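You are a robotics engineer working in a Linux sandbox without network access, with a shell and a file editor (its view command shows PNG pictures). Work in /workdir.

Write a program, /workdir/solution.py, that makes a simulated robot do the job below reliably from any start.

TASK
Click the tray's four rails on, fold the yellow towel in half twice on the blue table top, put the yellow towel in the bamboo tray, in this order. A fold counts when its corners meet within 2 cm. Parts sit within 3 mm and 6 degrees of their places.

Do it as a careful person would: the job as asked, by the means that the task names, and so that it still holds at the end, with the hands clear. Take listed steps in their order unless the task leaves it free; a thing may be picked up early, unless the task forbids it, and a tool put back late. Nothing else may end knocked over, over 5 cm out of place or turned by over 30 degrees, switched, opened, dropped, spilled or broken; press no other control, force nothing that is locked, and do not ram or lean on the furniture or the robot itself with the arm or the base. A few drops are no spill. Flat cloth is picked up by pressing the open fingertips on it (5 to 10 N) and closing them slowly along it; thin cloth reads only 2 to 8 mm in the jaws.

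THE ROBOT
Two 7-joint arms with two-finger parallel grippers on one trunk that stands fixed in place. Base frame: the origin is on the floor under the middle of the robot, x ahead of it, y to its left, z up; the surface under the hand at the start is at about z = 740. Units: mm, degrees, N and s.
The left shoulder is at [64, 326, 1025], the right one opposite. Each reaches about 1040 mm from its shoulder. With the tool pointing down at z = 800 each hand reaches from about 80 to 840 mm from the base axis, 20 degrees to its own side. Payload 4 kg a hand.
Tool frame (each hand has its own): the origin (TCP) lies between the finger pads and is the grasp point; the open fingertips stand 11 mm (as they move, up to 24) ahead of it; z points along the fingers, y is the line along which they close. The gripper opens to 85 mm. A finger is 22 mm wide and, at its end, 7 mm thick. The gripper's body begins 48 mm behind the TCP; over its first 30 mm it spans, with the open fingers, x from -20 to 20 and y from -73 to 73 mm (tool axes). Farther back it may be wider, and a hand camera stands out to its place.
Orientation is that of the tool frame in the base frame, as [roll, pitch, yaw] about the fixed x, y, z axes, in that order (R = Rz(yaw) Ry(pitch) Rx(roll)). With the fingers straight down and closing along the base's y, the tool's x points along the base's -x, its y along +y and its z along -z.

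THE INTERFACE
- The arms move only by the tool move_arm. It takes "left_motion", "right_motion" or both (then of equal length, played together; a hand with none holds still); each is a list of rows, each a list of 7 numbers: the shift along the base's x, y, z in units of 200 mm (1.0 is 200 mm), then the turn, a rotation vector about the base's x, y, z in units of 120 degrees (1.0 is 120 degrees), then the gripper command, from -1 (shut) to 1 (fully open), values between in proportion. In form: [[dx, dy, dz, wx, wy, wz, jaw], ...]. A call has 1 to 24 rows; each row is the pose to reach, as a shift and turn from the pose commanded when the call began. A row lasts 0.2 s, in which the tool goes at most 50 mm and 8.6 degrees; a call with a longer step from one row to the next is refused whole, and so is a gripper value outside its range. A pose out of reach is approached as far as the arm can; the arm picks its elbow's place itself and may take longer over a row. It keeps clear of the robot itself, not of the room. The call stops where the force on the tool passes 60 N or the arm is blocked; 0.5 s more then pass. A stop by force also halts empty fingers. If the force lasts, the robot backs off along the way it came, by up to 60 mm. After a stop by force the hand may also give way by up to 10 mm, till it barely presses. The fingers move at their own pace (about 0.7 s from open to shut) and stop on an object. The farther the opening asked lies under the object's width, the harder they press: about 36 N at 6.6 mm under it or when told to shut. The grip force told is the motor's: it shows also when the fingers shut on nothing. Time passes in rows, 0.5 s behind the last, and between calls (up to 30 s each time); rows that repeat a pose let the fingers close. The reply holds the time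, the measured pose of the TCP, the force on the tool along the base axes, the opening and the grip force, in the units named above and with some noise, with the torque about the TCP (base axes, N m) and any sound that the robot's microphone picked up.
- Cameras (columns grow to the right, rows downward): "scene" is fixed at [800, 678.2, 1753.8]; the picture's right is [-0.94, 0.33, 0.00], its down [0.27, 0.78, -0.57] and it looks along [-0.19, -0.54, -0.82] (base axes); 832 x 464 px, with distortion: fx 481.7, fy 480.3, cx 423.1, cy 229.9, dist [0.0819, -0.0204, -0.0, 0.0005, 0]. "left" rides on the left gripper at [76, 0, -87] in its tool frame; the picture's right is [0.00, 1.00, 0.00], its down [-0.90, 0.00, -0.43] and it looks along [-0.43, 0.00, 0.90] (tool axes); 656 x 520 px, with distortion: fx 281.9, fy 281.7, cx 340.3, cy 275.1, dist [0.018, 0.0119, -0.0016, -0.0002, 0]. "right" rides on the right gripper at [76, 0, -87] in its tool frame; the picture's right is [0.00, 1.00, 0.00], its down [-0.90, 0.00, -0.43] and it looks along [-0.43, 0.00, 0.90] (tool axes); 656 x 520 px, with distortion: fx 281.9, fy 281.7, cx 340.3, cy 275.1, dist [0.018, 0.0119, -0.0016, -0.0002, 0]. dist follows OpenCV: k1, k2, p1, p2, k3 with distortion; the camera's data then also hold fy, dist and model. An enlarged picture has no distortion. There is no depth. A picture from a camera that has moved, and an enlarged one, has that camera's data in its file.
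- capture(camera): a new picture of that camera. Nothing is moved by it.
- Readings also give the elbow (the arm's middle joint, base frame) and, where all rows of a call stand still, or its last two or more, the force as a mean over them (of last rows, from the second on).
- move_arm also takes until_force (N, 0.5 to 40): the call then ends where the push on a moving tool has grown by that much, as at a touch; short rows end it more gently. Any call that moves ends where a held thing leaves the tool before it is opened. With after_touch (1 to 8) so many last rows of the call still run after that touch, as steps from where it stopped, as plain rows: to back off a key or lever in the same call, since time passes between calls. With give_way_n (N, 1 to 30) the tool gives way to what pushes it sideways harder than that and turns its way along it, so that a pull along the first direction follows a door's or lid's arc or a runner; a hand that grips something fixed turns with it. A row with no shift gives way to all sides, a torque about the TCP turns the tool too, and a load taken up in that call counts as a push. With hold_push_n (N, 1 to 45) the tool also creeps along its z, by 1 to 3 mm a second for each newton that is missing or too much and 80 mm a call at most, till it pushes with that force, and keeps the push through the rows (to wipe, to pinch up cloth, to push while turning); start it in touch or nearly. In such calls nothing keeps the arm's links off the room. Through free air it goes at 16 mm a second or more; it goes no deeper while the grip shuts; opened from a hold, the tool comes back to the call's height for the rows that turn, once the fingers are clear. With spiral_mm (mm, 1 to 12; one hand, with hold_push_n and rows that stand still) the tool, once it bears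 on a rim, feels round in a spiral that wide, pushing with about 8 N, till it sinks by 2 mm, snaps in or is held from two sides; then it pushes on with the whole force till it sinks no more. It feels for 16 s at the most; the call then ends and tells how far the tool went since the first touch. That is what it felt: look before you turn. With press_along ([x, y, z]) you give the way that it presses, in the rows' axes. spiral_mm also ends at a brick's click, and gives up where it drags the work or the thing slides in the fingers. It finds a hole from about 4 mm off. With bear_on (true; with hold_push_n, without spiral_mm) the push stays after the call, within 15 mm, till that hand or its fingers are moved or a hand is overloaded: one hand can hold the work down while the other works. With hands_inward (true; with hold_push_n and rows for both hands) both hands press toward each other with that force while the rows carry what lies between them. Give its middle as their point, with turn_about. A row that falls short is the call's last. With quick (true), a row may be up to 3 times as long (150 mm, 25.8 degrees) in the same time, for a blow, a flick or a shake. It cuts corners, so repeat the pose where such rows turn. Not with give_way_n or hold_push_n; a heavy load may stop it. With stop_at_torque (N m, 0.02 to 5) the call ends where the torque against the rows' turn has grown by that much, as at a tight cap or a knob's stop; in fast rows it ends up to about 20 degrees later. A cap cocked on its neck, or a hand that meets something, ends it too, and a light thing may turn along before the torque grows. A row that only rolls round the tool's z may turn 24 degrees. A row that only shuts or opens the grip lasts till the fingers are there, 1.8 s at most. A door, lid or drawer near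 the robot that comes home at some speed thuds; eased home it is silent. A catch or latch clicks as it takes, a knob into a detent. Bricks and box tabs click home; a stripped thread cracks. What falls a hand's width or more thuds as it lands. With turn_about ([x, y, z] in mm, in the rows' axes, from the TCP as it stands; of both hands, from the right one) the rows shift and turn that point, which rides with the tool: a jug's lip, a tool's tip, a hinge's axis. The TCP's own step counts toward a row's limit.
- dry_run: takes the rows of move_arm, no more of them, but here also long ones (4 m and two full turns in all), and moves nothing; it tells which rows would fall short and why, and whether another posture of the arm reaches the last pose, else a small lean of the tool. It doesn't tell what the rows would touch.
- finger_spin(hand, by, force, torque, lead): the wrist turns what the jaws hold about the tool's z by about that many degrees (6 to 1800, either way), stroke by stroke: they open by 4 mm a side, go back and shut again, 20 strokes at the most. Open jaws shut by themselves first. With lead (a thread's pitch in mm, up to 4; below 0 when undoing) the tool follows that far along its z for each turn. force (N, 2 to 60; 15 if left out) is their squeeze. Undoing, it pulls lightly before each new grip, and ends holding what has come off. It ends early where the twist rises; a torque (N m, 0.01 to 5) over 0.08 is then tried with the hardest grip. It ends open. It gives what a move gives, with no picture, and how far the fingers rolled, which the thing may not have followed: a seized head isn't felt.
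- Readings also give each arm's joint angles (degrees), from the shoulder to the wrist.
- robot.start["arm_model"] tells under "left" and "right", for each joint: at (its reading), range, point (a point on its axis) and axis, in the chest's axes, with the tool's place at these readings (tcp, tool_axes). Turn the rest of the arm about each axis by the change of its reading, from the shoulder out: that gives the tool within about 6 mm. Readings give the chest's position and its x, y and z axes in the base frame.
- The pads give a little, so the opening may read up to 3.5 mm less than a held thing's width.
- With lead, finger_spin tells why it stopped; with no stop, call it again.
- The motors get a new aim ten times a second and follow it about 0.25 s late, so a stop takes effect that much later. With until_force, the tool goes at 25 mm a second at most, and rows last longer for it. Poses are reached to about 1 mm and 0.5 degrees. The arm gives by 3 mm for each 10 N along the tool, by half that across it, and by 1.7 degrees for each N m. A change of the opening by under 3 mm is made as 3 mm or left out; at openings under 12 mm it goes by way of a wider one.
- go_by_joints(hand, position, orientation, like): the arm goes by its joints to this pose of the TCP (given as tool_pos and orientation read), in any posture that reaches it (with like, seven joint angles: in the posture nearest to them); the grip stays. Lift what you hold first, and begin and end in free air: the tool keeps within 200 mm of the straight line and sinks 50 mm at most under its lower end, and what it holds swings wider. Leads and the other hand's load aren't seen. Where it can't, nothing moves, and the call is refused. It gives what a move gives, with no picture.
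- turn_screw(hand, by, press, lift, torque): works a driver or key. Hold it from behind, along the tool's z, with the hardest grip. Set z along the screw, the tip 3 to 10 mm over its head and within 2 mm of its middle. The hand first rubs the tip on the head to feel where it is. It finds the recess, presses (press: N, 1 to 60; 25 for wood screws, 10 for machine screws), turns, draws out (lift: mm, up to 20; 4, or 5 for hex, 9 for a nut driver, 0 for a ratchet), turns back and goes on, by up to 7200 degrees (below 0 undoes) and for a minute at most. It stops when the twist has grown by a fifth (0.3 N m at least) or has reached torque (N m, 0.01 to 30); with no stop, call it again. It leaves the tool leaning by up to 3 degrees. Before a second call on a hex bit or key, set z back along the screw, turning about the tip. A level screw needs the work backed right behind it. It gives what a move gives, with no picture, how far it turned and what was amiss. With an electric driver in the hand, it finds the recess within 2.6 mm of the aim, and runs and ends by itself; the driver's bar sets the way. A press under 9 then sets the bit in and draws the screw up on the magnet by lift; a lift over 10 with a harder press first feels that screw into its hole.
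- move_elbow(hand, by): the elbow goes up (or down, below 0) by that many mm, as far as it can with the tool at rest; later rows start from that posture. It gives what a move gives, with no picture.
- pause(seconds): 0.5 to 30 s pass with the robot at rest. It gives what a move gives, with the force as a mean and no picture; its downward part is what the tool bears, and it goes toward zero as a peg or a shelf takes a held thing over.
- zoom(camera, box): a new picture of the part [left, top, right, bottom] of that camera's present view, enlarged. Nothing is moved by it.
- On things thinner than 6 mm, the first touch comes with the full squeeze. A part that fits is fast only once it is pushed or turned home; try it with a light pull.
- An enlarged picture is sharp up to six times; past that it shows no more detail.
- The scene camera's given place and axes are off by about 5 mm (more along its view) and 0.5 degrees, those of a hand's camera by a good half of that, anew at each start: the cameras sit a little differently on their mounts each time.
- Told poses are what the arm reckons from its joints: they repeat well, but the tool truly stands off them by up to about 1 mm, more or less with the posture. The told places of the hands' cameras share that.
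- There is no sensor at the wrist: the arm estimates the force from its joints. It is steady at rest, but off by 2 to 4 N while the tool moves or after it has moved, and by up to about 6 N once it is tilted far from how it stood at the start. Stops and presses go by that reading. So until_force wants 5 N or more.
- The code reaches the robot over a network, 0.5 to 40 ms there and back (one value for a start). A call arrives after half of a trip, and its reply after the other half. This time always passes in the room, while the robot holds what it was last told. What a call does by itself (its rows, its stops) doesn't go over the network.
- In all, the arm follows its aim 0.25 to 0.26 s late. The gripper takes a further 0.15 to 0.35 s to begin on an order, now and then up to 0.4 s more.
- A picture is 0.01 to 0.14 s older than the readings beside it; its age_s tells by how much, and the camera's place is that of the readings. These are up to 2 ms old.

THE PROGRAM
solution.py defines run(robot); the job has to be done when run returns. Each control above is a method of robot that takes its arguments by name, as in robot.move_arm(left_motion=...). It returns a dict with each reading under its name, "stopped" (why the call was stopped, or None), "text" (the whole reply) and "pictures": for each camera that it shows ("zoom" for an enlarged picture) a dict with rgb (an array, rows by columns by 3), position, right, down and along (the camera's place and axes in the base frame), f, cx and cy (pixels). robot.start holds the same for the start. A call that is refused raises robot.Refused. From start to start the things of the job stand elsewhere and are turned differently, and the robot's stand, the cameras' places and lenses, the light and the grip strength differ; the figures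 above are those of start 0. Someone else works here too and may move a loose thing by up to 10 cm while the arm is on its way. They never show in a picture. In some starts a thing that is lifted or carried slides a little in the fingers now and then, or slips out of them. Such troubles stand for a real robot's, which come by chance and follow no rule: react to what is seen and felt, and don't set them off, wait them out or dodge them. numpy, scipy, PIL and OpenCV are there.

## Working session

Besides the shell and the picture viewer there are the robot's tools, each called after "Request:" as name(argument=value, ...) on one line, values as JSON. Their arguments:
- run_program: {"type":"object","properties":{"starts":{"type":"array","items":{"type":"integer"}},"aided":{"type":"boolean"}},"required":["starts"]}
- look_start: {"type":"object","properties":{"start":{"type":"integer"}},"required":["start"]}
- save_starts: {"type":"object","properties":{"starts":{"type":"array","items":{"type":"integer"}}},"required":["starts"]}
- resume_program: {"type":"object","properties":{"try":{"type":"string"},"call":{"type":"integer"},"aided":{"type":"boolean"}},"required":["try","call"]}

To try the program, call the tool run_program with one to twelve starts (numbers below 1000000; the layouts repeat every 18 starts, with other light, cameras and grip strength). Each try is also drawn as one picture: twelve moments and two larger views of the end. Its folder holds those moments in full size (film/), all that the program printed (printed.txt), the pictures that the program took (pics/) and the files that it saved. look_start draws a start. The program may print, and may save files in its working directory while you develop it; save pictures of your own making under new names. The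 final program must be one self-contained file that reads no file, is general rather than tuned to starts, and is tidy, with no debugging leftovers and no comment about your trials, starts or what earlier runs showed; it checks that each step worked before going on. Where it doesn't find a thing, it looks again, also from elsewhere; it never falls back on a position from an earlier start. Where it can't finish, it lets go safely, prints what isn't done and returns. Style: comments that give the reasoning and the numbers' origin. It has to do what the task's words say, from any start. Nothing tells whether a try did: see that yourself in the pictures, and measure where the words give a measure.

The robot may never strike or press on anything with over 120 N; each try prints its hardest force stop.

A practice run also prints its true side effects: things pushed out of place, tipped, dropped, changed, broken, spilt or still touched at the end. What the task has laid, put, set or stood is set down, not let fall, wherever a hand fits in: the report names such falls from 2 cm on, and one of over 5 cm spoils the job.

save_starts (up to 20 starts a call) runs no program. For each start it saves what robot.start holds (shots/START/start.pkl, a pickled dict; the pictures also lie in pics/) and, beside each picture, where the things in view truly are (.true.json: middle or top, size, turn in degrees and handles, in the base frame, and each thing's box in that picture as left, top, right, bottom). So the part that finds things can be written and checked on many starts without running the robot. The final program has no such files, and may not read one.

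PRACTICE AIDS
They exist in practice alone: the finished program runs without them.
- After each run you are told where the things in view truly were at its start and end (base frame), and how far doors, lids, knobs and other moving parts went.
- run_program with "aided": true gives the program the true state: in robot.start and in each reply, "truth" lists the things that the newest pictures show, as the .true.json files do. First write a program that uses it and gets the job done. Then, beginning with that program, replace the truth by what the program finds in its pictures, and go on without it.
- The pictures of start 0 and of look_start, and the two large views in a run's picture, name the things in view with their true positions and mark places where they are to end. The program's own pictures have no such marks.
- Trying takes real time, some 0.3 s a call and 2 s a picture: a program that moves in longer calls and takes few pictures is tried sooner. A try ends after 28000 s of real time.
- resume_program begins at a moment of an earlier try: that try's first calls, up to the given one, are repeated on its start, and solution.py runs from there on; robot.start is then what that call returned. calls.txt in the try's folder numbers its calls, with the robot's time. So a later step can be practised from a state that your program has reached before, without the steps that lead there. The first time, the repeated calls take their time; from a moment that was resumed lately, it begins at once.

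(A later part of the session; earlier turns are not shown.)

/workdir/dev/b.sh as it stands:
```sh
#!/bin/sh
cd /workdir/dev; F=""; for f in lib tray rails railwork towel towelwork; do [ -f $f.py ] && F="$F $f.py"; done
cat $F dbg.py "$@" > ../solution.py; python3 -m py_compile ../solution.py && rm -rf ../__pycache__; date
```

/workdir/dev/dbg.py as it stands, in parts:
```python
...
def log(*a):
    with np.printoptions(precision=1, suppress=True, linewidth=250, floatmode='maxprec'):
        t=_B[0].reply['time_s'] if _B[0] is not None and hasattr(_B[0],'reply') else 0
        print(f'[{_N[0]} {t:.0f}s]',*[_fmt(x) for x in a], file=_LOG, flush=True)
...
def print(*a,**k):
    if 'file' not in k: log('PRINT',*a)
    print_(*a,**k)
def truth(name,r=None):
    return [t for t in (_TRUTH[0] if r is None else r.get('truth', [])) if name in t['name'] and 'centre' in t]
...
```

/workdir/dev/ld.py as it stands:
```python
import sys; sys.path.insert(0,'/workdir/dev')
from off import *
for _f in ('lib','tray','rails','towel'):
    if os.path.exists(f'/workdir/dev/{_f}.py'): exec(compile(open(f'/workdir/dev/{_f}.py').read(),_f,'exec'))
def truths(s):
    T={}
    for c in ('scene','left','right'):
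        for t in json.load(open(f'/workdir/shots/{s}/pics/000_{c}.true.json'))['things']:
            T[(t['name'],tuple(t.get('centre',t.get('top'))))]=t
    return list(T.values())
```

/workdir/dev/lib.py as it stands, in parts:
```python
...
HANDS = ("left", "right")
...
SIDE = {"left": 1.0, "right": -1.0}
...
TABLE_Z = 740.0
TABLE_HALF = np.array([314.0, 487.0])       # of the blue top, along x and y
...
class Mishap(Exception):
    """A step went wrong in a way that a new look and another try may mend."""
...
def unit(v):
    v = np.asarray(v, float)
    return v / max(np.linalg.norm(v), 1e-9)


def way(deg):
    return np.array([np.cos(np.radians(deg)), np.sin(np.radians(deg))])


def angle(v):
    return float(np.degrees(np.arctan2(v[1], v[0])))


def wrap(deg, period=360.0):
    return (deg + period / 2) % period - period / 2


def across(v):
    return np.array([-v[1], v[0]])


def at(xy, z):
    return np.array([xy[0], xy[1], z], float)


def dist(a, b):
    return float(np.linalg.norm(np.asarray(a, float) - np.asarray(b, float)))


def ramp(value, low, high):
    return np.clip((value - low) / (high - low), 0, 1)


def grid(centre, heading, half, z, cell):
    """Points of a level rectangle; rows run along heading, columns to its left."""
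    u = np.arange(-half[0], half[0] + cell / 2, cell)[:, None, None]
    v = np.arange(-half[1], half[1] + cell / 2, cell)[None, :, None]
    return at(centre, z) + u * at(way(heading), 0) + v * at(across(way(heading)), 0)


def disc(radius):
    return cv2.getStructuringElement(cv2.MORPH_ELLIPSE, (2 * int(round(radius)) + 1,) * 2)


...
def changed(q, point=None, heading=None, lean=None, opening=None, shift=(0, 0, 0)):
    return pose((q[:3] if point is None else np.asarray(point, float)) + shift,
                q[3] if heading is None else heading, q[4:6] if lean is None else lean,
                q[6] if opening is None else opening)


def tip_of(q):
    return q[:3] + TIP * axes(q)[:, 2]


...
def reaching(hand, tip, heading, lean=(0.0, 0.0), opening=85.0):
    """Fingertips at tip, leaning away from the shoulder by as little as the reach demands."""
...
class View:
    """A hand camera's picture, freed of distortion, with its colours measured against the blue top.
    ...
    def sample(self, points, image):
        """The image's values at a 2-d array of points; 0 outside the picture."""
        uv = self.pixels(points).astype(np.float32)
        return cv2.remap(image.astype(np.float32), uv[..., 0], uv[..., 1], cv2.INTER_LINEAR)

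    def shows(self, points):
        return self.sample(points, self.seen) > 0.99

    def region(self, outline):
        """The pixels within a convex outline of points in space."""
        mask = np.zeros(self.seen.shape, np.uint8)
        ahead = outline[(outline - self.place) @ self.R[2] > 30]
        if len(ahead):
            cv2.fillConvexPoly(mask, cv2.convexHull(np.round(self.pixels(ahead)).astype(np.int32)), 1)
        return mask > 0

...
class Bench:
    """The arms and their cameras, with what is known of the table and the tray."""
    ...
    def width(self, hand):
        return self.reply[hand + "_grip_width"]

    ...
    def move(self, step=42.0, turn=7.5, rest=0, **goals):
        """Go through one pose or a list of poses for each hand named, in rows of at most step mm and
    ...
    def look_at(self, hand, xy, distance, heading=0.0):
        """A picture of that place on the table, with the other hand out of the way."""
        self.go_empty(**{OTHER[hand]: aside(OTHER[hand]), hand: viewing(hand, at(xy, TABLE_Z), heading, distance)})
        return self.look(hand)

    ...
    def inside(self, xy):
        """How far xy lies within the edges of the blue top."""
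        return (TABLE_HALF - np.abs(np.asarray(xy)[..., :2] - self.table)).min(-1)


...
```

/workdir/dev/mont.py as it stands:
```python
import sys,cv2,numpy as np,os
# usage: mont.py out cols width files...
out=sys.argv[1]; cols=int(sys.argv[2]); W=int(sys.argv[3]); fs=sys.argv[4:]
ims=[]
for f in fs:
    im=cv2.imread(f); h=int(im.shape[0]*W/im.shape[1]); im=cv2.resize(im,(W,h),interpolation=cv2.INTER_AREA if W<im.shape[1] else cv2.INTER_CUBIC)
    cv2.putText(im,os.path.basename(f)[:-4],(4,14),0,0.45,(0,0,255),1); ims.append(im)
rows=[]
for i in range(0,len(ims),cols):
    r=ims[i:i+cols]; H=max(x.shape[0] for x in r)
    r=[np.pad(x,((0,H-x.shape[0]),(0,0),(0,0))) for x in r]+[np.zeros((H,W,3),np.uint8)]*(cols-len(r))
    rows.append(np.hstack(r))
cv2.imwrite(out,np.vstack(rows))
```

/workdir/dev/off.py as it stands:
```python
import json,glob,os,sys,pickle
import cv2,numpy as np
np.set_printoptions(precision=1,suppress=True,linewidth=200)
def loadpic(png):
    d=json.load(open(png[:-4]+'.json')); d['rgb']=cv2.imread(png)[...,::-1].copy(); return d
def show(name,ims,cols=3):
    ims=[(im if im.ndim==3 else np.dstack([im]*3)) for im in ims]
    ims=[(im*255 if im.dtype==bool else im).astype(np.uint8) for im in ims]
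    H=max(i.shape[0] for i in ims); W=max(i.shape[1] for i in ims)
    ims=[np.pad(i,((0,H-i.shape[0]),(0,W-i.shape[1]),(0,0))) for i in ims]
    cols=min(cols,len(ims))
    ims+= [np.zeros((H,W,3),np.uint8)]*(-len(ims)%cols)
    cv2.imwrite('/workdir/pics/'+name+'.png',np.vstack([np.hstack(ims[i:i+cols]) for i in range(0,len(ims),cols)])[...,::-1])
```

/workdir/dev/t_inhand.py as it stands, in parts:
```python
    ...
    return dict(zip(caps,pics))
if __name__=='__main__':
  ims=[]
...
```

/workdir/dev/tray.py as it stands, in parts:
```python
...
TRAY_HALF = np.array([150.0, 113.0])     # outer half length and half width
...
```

```bash
cd /workdir; cat > dev/cx.py <<'E'


def boot(robot,state=None,hl=0,hr=0):
    A=Bench(robot)
    if state:
        d=_pickle.load(open(f'/workdir/runs/{state}/state.pkl','rb')); q=d.pop('q'); vars(A).update(d)
        hl,hr=q['left'][3],q['right'][3]
    for h,hd in zip(HANDS,(hl,hr)):
        A.q[h][3]=hd+wrap(A.q[h][3]-hd); A.q[h][6]=A.width(h) if A.width(h)>14 else 0
    return A
def keep(A): _pickle.dump({k:v for k,v in vars(A).items() if k not in('robot','reply','overview')},open('state.pkl','wb')); log('KEPT')
def tc(tag=''):
    t=truth('towel')
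    if not t: log(tag,'towel unseen'); return None
    t=t[0]; c=np.array(t['own_corners']); D=np.linalg.norm(c[:,None]-c,axis=2).round().astype(int)
    log(tag,str(c.astype(int).tolist()).replace(', ',','),'01,12,23,30,02,13:',[D[0,1],D[1,2],D[2,3],D[3,0],D[0,2],D[1,3]],'open',t['lies_open'],'top',t['top_z'])
    return c
def tw(A,tag='',cam='scene'):
    A.robot.capture(camera=cam); return tc(tag)
def top(A,xy,d=400,hd=0,h='right',tag='top'):
    v=A.look_at(h,xy,d,hd); return tc(tag)
def W(A,tag): log('  ',tag,'w',A.width('left'),A.width('right'),'tips',tip_of(A.q['left']),tip_of(A.q['right']))
def pair(mid,dirn,gap,z,opening=0,lean=(0,0),twist=(0,0)):
    d=way(dirn); mid=np.array(mid,float); lean=np.array(lean,float)
    return {h:reaching(h,at(mid+SIDE[h]*d*gap/2,z),dirn+t,lean,opening) for h,t in zip(HANDS,twist)}
def path(A,steps,**k):
    return A.move(**{h:[s[h] for s in steps] for h in steps[0]},**k)
def pinch(A,Q,span,push=7,slide=None,rate=5):
    """Q: hand -> (xy, heading); slide: hand -> way the middle moves per mm of closing"""
    P=lambda z:{h:reaching(h,at(xy,z),hd,opening=span) for h,(xy,hd) in Q.items()}
    A.move(**P(860)); A.move(**P(752))
    A.move(**{h:A.q[h] for h in Q},rest=6,hold_push_n=push)
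    ws=np.linspace(span-4,0,int(span/rate))
    A.move(**{h:[changed(A.q[h],opening=w,shift=at(slide[h]*(span-w),0) if slide else (0,0,0)) for w in ws] for h in Q},rest=2,hold_push_n=push); W(A,'shut')
def unpinch(A,hands,span,push=5,slide=None):
    A.move(**{h:A.q[h] for h in hands},rest=6,hold_push_n=push); W(A,'pressed')
    ws=np.linspace(8,span,int(span/5))
    A.move(**{h:[changed(A.q[h],opening=w,shift=at(slide[h]*(w-A.width(h)),0) if slide else (0,0,0)) for w in ws] for h in hands},rest=2,hold_push_n=push)
    A.move(**{h:changed(A.q[h],shift=(0,0,80)) for h in hands})
def taut(A,far,N=5,step=2):
    d=unit(tip_of(A.q['left'])-tip_of(A.q['right']))
    hit=A.move(left=changed(A.q['left'],shift=far*d),right=changed(A.q['right'],shift=-far*d),step=step,until_force=N)
    g=dist(tip_of(A.q['left']),tip_of(A.q['right'])); log('taut',hit,g,np.array(A.reply['left_ft_force']),np.array(A.reply['right_ft_force'])); W(A,'')
    return g
E
cat > dev/x2.py <<'E'
def run(robot):
  try:
    A=boot(robot,'029_start19'); log(A.table,A.tray)
    c=top(A,A.table+[-50,20],330); mid=c[:,:2].mean(0)
    xn=max(A.table[0]-314+25,370); yc=min(A.table[1]+487-229-50,150); log(xn,yc)
    aL,aR=unit(c[3,:2]-mid),unit(c[2,:2]-mid)
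    L,R=c[3,:2]-28*aL,c[2,:2]-28*aR
    pinch(A,dict(left=(L,angle(aL)),right=(R,wrap(angle(-aR)-90)+90)),50); tw(A,'pinched','left')
    g=dist(L,R)
    path(A,[pair((L+R)/2,angle(L-R),g,900,twist=(angle(aL)-angle(L-R),wrap(angle(-aR)-angle(L-R)))),pair([xn+120,yc],90,g+40,1130)],step=30); tw(A,'hang')
    g=taut(A,130)-3; tw(A,'taut')
    path(A,[pair([xn-30,yc],90,g,1060),pair([xn+270,yc],90,g,760),pair([xn+310,yc],90,g,755)],step=20); tw(A,'laid')
    A.move(**{h:changed(A.q[h],opening=50) for h in HANDS}); A.move(**{h:changed(A.q[h],shift=(0,0,90)) for h in HANDS})
    c=top(A,[xn+160,yc]); keep(A)
  except Exception: log('FAILED',_tb.format_exc())
E
dev/b.sh cx.py x2.py
```

```text
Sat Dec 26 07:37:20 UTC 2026
```

Request:
resume_program(try="029_start19", call=145, aided=true)

```text
start 19: the program ran to its end; ended at 285 s after 21 calls; force stops 0; side effects: none; picture: runs/030_start19/film.png
truly, at the start (base frame, mm): bamboo tray middle [570.0, -423.0, 758.0], turned -16.0 degrees; long tray rail middle [526.0, 433.0, 747.0], turned -75.0 degrees; long tray rail middle [464.0, 143.0, 747.0], turned 92.0 degrees; short tray rail middle [420.0, 289.0, 747.0], turned 59.0 degrees; short tray rail middle [595.0, 272.0, 747.0], turned 4.0 degrees; yellow towel middle [569.0, 9.0, 760.0], its own corners [[508.0, 109.0, 741.0], [505.0, -34.0, 741.0], [683.0, -53.0, 741.0], [629.0, 137.0, 741.0]], 22% lying open; blue table top top [620.0, -15.0, 740.0], turned 90.0 degrees; bamboo tray top [570.0, -423.0, 748.0], turned 164.0 degrees
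truly, at the end (base frame, mm): bamboo tray middle [571.0, -422.0, 758.0], turned -17.0 degrees; long tray rail middle [470.0, -392.0, 779.0], turned 163.0 degrees; long tray rail middle [673.0, -452.0, 779.0], turned 163.0 degrees; short tray rail middle [530.0, -559.0, 779.0], turned -17.0 degrees; short tray rail middle [612.0, -285.0, 779.0], turned -17.0 degrees; yellow towel middle [539.0, 322.0, 754.0], its own corners [[449.0, 414.0, 765.0], [602.0, 267.0, 741.0], [429.0, 386.0, 757.0], [686.0, 388.0, 741.0]], 27% lying open; blue table top top [620.0, -15.0, 740.0], turned 90.0 degrees; bamboo tray top [571.0, -422.0, 748.0], turned 163.0 degrees; cutlery divider middle [425.0, 560.0, 795.0], turned -90.0 degrees; cutlery divider middle [461.0, 560.0, 795.0], turned -90.0 degrees; drain bung middle [363.0, 560.0, 751.0], turned -90.0 degrees; divider packing middle [443.0, 560.0, 752.0], turned -90.0 degrees; cutlery holder middle [558.0, 560.0, 784.0], turned -90.0 degrees; prong packing middle [513.0, 645.0, 753.0], turned -90.0 degrees; hoop rail middle [323.0, 734.0, 751.0], turned -91.0 degrees
```

```bash
cd /workdir; cat > dev/v.sh <<'E'
#!/bin/sh
# v.sh RUN [cols] [width]: log and montage of the run's own pictures
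cd /workdir; R=$(ls -d runs/$1* | head -1); cut -c1-200 $R/log.txt
python3 dev/mont.py pics/m.png ${2:-3} ${3:-500} $(ls $R/pics/*.png | grep -v /000_ | grep -v "${4:-NONE}")
E
chmod +x dev/v.sh; dev/v.sh 030
```

```text
[0 234s] [620.  -8.] [ 572.1 -421.8   73.2]
[2 238s] top [[508,109,741],[505,-34,741],[683,-53,741],[629,137,741]] 01,12,23,30,02,13: (143 179 198 124 238 211) open 0.22 top 809.0
[2 238s] 370 150
[6 251s]    shut w 9.60 0.00 tips [618.3 111.6 741.4] [663.3 -33.7 742.2]
[7 251s] pinched [[502,110,741],[505,-35,741],[702,-39,741],[622,132,741]] 01,12,23,30,02,13: (145 197 189 122 249 204) open 0.21 top 805.0
[9 255s] hang [[442,222,863],[526,139,741],[449,258,845],[487,263,1112]] 01,12,23,30,02,13: (170 176 270 256 41 393) open 0.12 top 1146.0
[13 270s] taut False 453.1 [-0.1 -1.3 -1.2] [-0.5 -1.1  0.7]
[13 270s]     w 3.60 0.00 tips [ 487.2  376.5 1123.8] [ 490.2  -76.6 1126. ]
[14 270s] taut [[438,357,863],[525,238,741],[440,411,848],[486,392,1112]] 01,12,23,30,02,13: (191 220 269 256 56 404) open 0.13 top 1146.0
[17 278s] laid [[451,414,767],[601,267,741],[432,382,759],[679,391,743]] 01,12,23,30,02,13: (212 205 248 230 38 147) open 0.26 top 795.0
[21 285s] top [[449,414,765],[602,267,741],[429,386,757],[686,388,741]] 01,12,23,30,02,13: (214 211 258 240 35 147) open 0.27 top 793.0
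[21 285s] KEPT
```

View /workdir/pics/m.png

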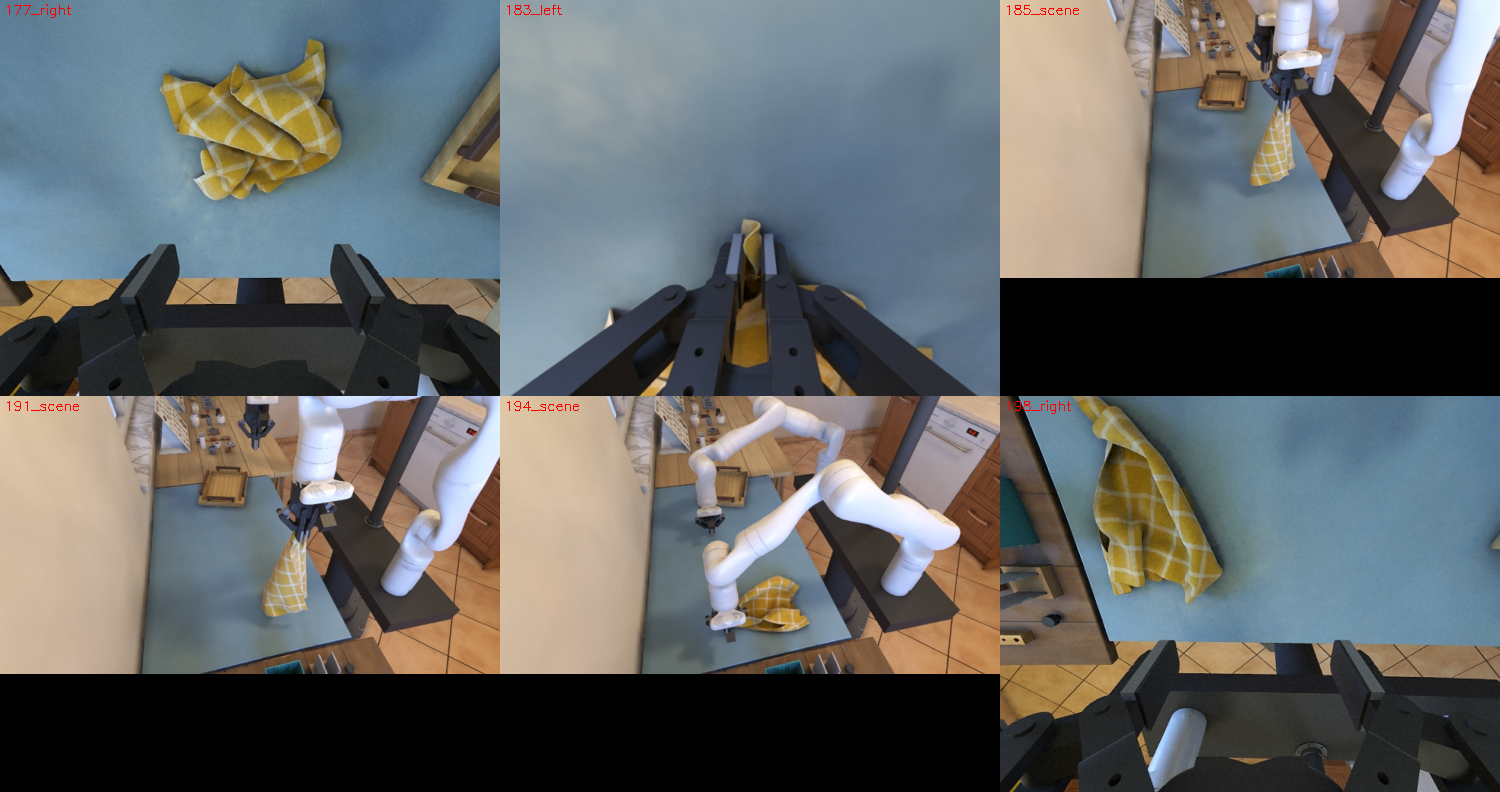

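```bash
cd /workdir/dev; cat > t2.py <<'E'
from ld import *
p=loadpic('/workdir/runs/020_start0/pics/246_left.png')
v=View(p,np.zeros(6),85)
L=grid((630,115),4,(260,200),742,0.7)
rgb=v.sample(L,np.exp(v.log)-12)
r,y=v.sample(L,v.red),v.sample(L,v.yellow)
show('m',[rgb[::-1,::-1],np.clip(r[::-1,::-1]*400+50,0,255),np.clip(y[::-1,::-1]*150+30,0,255)])
i=330; print(np.round(r[i,::4]*100).astype(int).tolist()); print(np.round(y[i,::4]*100).astype(int).tolist())
E
python3 t2.py
```

```text
[15, 6, 3, 2, 2, 3, 4, 5, 5, 8, 13, 28, 35, 38, 38, 38, 39, 39, 38, 35, 30, 28, 33, 39, 41, 41, 41, 40, 39, 38, 37, 37, 37, 37, 37, 35, 30, 27, 30, 36, 38, 39, 39, 38, 37, 38, 38, 38, 37, 38, 38, 37, 31, 27, 29, 35, 37, 37, 38, 38, 38, 38, 37, 38, 38, 38, 38, 37, 34, 29, 28, 33, 37, 38, 39, 39, 38, 39, 39, 40, 40, 39, 40, 39, 36, 30, 28, 32, 39, 40, 40, 39, 39, 39, 39, 38, 37, 38, 37, 37, 35, 30, 27, 29, 33, 35, 35, 35, 34, 34, 33, 33, 32, 32, 31, 32, 31, 29, 25, 25, 28, 30, 31, 31, 29, 22, 11, 8, 8, 8, 8, 7, 7, 6, 6, 6, 6, 5, 5, 4, 4, 4, 4]
[15, 3, 2, 3, 3, 4, 5, 6, 7, 10, 20, 55, 86, 104, 108, 110, 108, 109, 104, 78, 47, 39, 59, 92, 110, 112, 111, 111, 111, 110, 109, 106, 108, 108, 106, 88, 54, 38, 49, 84, 106, 110, 111, 109, 111, 109, 109, 108, 109, 109, 108, 94, 57, 38, 47, 85, 106, 110, 112, 110, 109, 109, 108, 108, 109, 108, 108, 99, 67, 41, 42, 70, 101, 109, 110, 109, 108, 109, 110, 108, 108, 107, 105, 102, 73, 42, 37, 52, 86, 98, 97, 93, 90, 86, 86, 82, 80, 79, 75, 71, 60, 38, 30, 36, 51, 57, 58, 58, 55, 53, 50, 47, 48, 45, 45, 46, 44, 35, 27, 26, 33, 40, 42, 41, 36, 22, 8, 4, 4, 3, 3, 3, 3, 3, 2, 2, 2, 2, 2, 2, 1, 1, 1]
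```

View /workdir/pics/m.png

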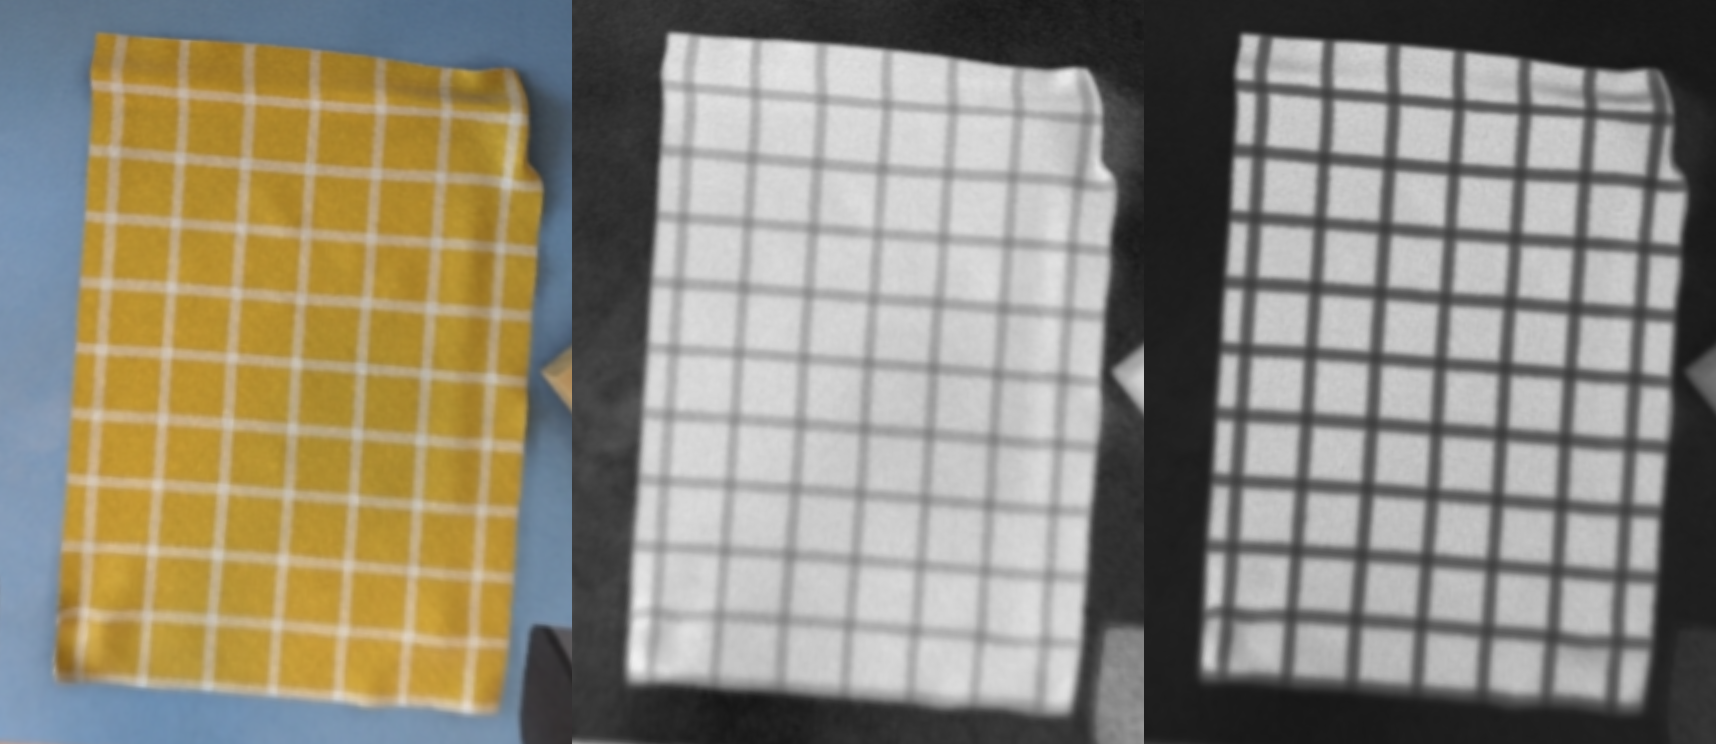

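```bash
cd /workdir/dev; cat > towel.py <<'E'


# ---------------------------------------------------------------- seeing the towel

TOWEL = np.array([456.0, 312.0])    # length and width
CHECK = 45.8                        # the plaid's period
CELL = 2.0

# A tip of the outline: where it is, a point well on the cloth behind it, the share of a disc round it
# that is cloth (a quarter at a square corner), how well its flanks follow the plaid, its place on the outline.
Tip = namedtuple("Tip", "point inner share hemmed index")


def tray_box(tray):
    return np.array([at(tray[:2] + u * way(tray[2]) * TRAY_HALF[0] + v * across(way(tray[2])) * TRAY_HALF[1], z)
                     for u in (-1, 1) for v in (-1, 1) for z in (TABLE_Z, RAIL_TOP)])


def fourfold(image):
    """Edge directions as complex numbers that are alike for edges at right angles."""
    g = ndimage.gaussian_filter(image, 0.8, order=(1, 0)) + 1j * ndimage.gaussian_filter(image, 0.8, order=(0, 1))
    return g ** 4 / (np.abs(g) ** 2 + 1e-9)


class Cloth:
    """The towel from above, on a map of the top whose rows run along x and whose columns run along y."""

    def __init__(self, bench, view, z=TABLE_Z + 2):
        level = grid(bench.table, 0, TABLE_HALF + 60, z, CELL)
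        self.view, self.xy = view, level[..., :2]
        red, self.yellow, seen = view.sample(level, view.red), view.sample(level, view.yellow), view.shows(level)
        dyed = seen & (self.yellow - red > 0.4) & (self.yellow > 0.7)
        # On the blue, all that is reddish is towel. Before wood or the floor only its dye tells it.
        on_blue = seen & (bench.inside(level) > 5) & (view.sample(level, view.region(tray_box(bench.tray))) == 0)
        mask = ndimage.binary_closing(ndimage.binary_opening(dyed, disc(1)), disc(5)) | (on_blue & (red > 0.2))
        labels, count = ndimage.label(ndimage.binary_opening(mask, disc(1)))
        self.mask = ndimage.binary_fill_holes(labels == 1 + np.bincount(labels[dyed], minlength=count + 2)[1:].argmax())
        self.area = self.mask.sum() * CELL ** 2 / TOWEL.prod()      # as a share of the flat towel's
        if self.area < 0.05:
            raise Mishap("the towel is not in the picture")
        self.middle = self.xy[self.mask].mean(0)
        self.whole = seen[ndimage.binary_dilation(self.mask, disc(2))].all()
        self.weave = fourfold(self.yellow) * ndimage.binary_erosion(self.mask, disc(2))
        contour = max(cv2.findContours(self.mask.astype(np.uint8), cv2.RETR_EXTERNAL, cv2.CHAIN_APPROX_NONE)[0], key=len)
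        cells = tuple(contour[:, 0, ::-1].T)
        self.outline = self.xy[cells]
        # A hem runs along the stripes beside it (1); a fold mostly runs askew of them (down to -1).
        tangent = ndimage.gaussian_filter1d(self.outline, 3, axis=0, order=1, mode="wrap") @ [1, 1j]
        stripes = ndimage.gaussian_filter(self.weave, 6)[cells] / (ndimage.gaussian_filter(np.abs(self.weave), 6)[cells] + 1e-9)
        self.hemmed = (stripes * np.exp(-4j * np.angle(tangent))).real
        share = cv2.filter2D(self.mask.astype(np.float32), -1, disc(20) / disc(20).sum())[cells]
        share += np.linspace(0, 1e-4, len(share))       # no ties
        flanks = ndimage.uniform_filter1d(self.hemmed, 51, mode="wrap")
        self.tips = []
        for k in np.flatnonzero((share == ndimage.minimum_filter1d(share, 41, mode="wrap")) & (share < 0.39)):
            near = self.mask & (np.linalg.norm(self.xy - self.outline[k], axis=2) < 42)
            self.tips.append(Tip(self.outline[k], self.xy[near].mean(0), share[k], flanks[k], k))

    def hem_between(self, a, b):
        """How much like one straight hem the outline runs from tip a on to tip b, from 0 to 1."""
        span = (a.index + np.arange((b.index - a.index) % len(self.outline))) % len(self.outline)
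        off = np.abs((self.outline[span] - a.point) @ across(unit(b.point - a.point)))
        short = min(abs(dist(a.point, b.point) + 10 - side) for side in TOWEL)
        return ramp(self.hemmed[span].mean(), 0.2, 0.6) * ramp(-np.percentile(off, 80), -30, -12) * ramp(-short, -70, -25)
E
grep -n "RAIL_TOP\|BAR_HEIGHT *=" rails.py | head; cat > t3.py <<'E'
from ld import *
import types
RAIL_TOP=792.
def fake(png):
    run=png.split('/pics')[0]
    b=types.SimpleNamespace(); 
    st=run+'/state.pkl'
    if os.path.exists(st): vars(b).update(pickle.load(open(st,'rb')))
    else: b.table=np.array([669.,35.]); b.tray=np.array([611,-247,43.]); b.mount={h:np.zeros(6) for h in HANDS}; b.tint={h:None for h in HANDS}
    b.inside=lambda xy: Bench.inside(b,xy)
    h='left' if 'left' in png else 'right'
    return b,View(loadpic(png),b.mount[h],85,b.tint[h])
def draw(C,size=330):
    v=C.view; L=grid(C.middle,180,(size*.8,size),742,1.4); im=np.clip(v.sample(L,np.exp(v.log)-12),0,255).astype(np.uint8).copy()
    px=lambda p:tuple(int(x) for x in ((L[0,0,:2]-p)/1.4)[::-1])
    for p,h in zip(C.outline,C.hemmed): cv2.circle(im,px(p),1,(int(255*np.clip(.5-h,0,1)),int(255*np.clip(.5+h,0,1)),0),-1)
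    for i,t in enumerate(C.tips):
        cv2.line(im,px(t.point),px(t.inner),(255,0,255),2); cv2.putText(im,f'{i}:{t.share:.2f} {t.hemmed:.1f}',px(t.point),0,.45,(255,255,255),1)
    s=' '.join(f'{i}-{j}:{C.hem_between(a,b):.1f}' for i,a in enumerate(C.tips) for j,b in enumerate(C.tips) if i!=j and C.hem_between(a,b)>0.05)
    cv2.putText(im,f'{C.area:.2f} {C.whole} {s}',(4,14),0,.45,(255,255,255),1)
    return im
if __name__=='__main__':
    R='/workdir/runs/'
    fs=[sorted(glob.glob(R+f'029_start{s}/pics/*_left.png'))[-1] for s in (19,22,23,28,32)]+[R+x+'.png' for x in('030_start19/pics/198_right','012_start0/pics/171_left','013_start0/pics/191_left','014_start0/pics/224_left','020_start0/pics/246_left','020_start0/pics/268_left','008_start0/pics/169_left')]
    import time; t=time.time()
    show('m',[draw(Cloth(*fake(f))) for f in fs],4); print(time.time()-t)
E
python3 t3.py
```

```text
8:BAR_HEIGHT = {UPRIGHT: POST + BAR_THICK / 2, LYING: BAR_WIDE / 2, OVERTURNED: BAR_THICK / 2}Traceback (most recent call last):
  File "/workdir/dev/t3.py", line 26, in <module>
    show('m',[draw(Cloth(*fake(f))) for f in fs],4); print(time.time()-t)
                   ~~~~~^^^^^^^^^^
  File "towel", line 34, in __init__
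  File "towel", line 16, in tray_box
NameError: name 'RAIL_TOP' is not defined
```

View /workdir/pics/m.png

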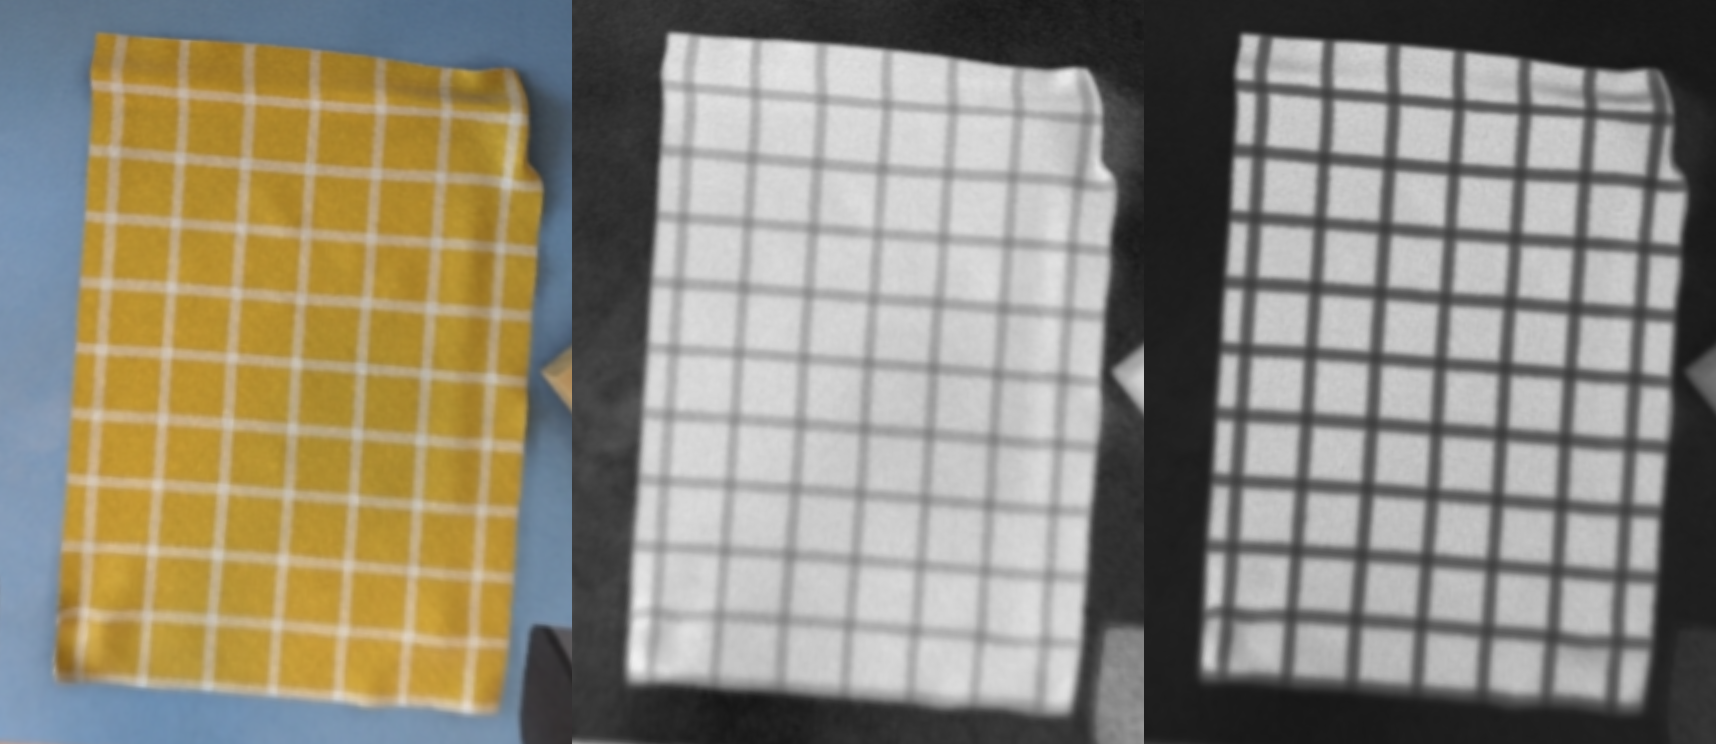

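```bash
cd /workdir/dev; sed -i 's/^RIM_Z, PIN_Z, FLOOR_Z = .*/FLOOR_Z, RIM_Z, RAIL_TOP = 748.0, 766.0, 792.0/' tray.py; grep -n PIN_Z *.py | head -3; python3 t3.py
```

```text
2.2691903114318848
```

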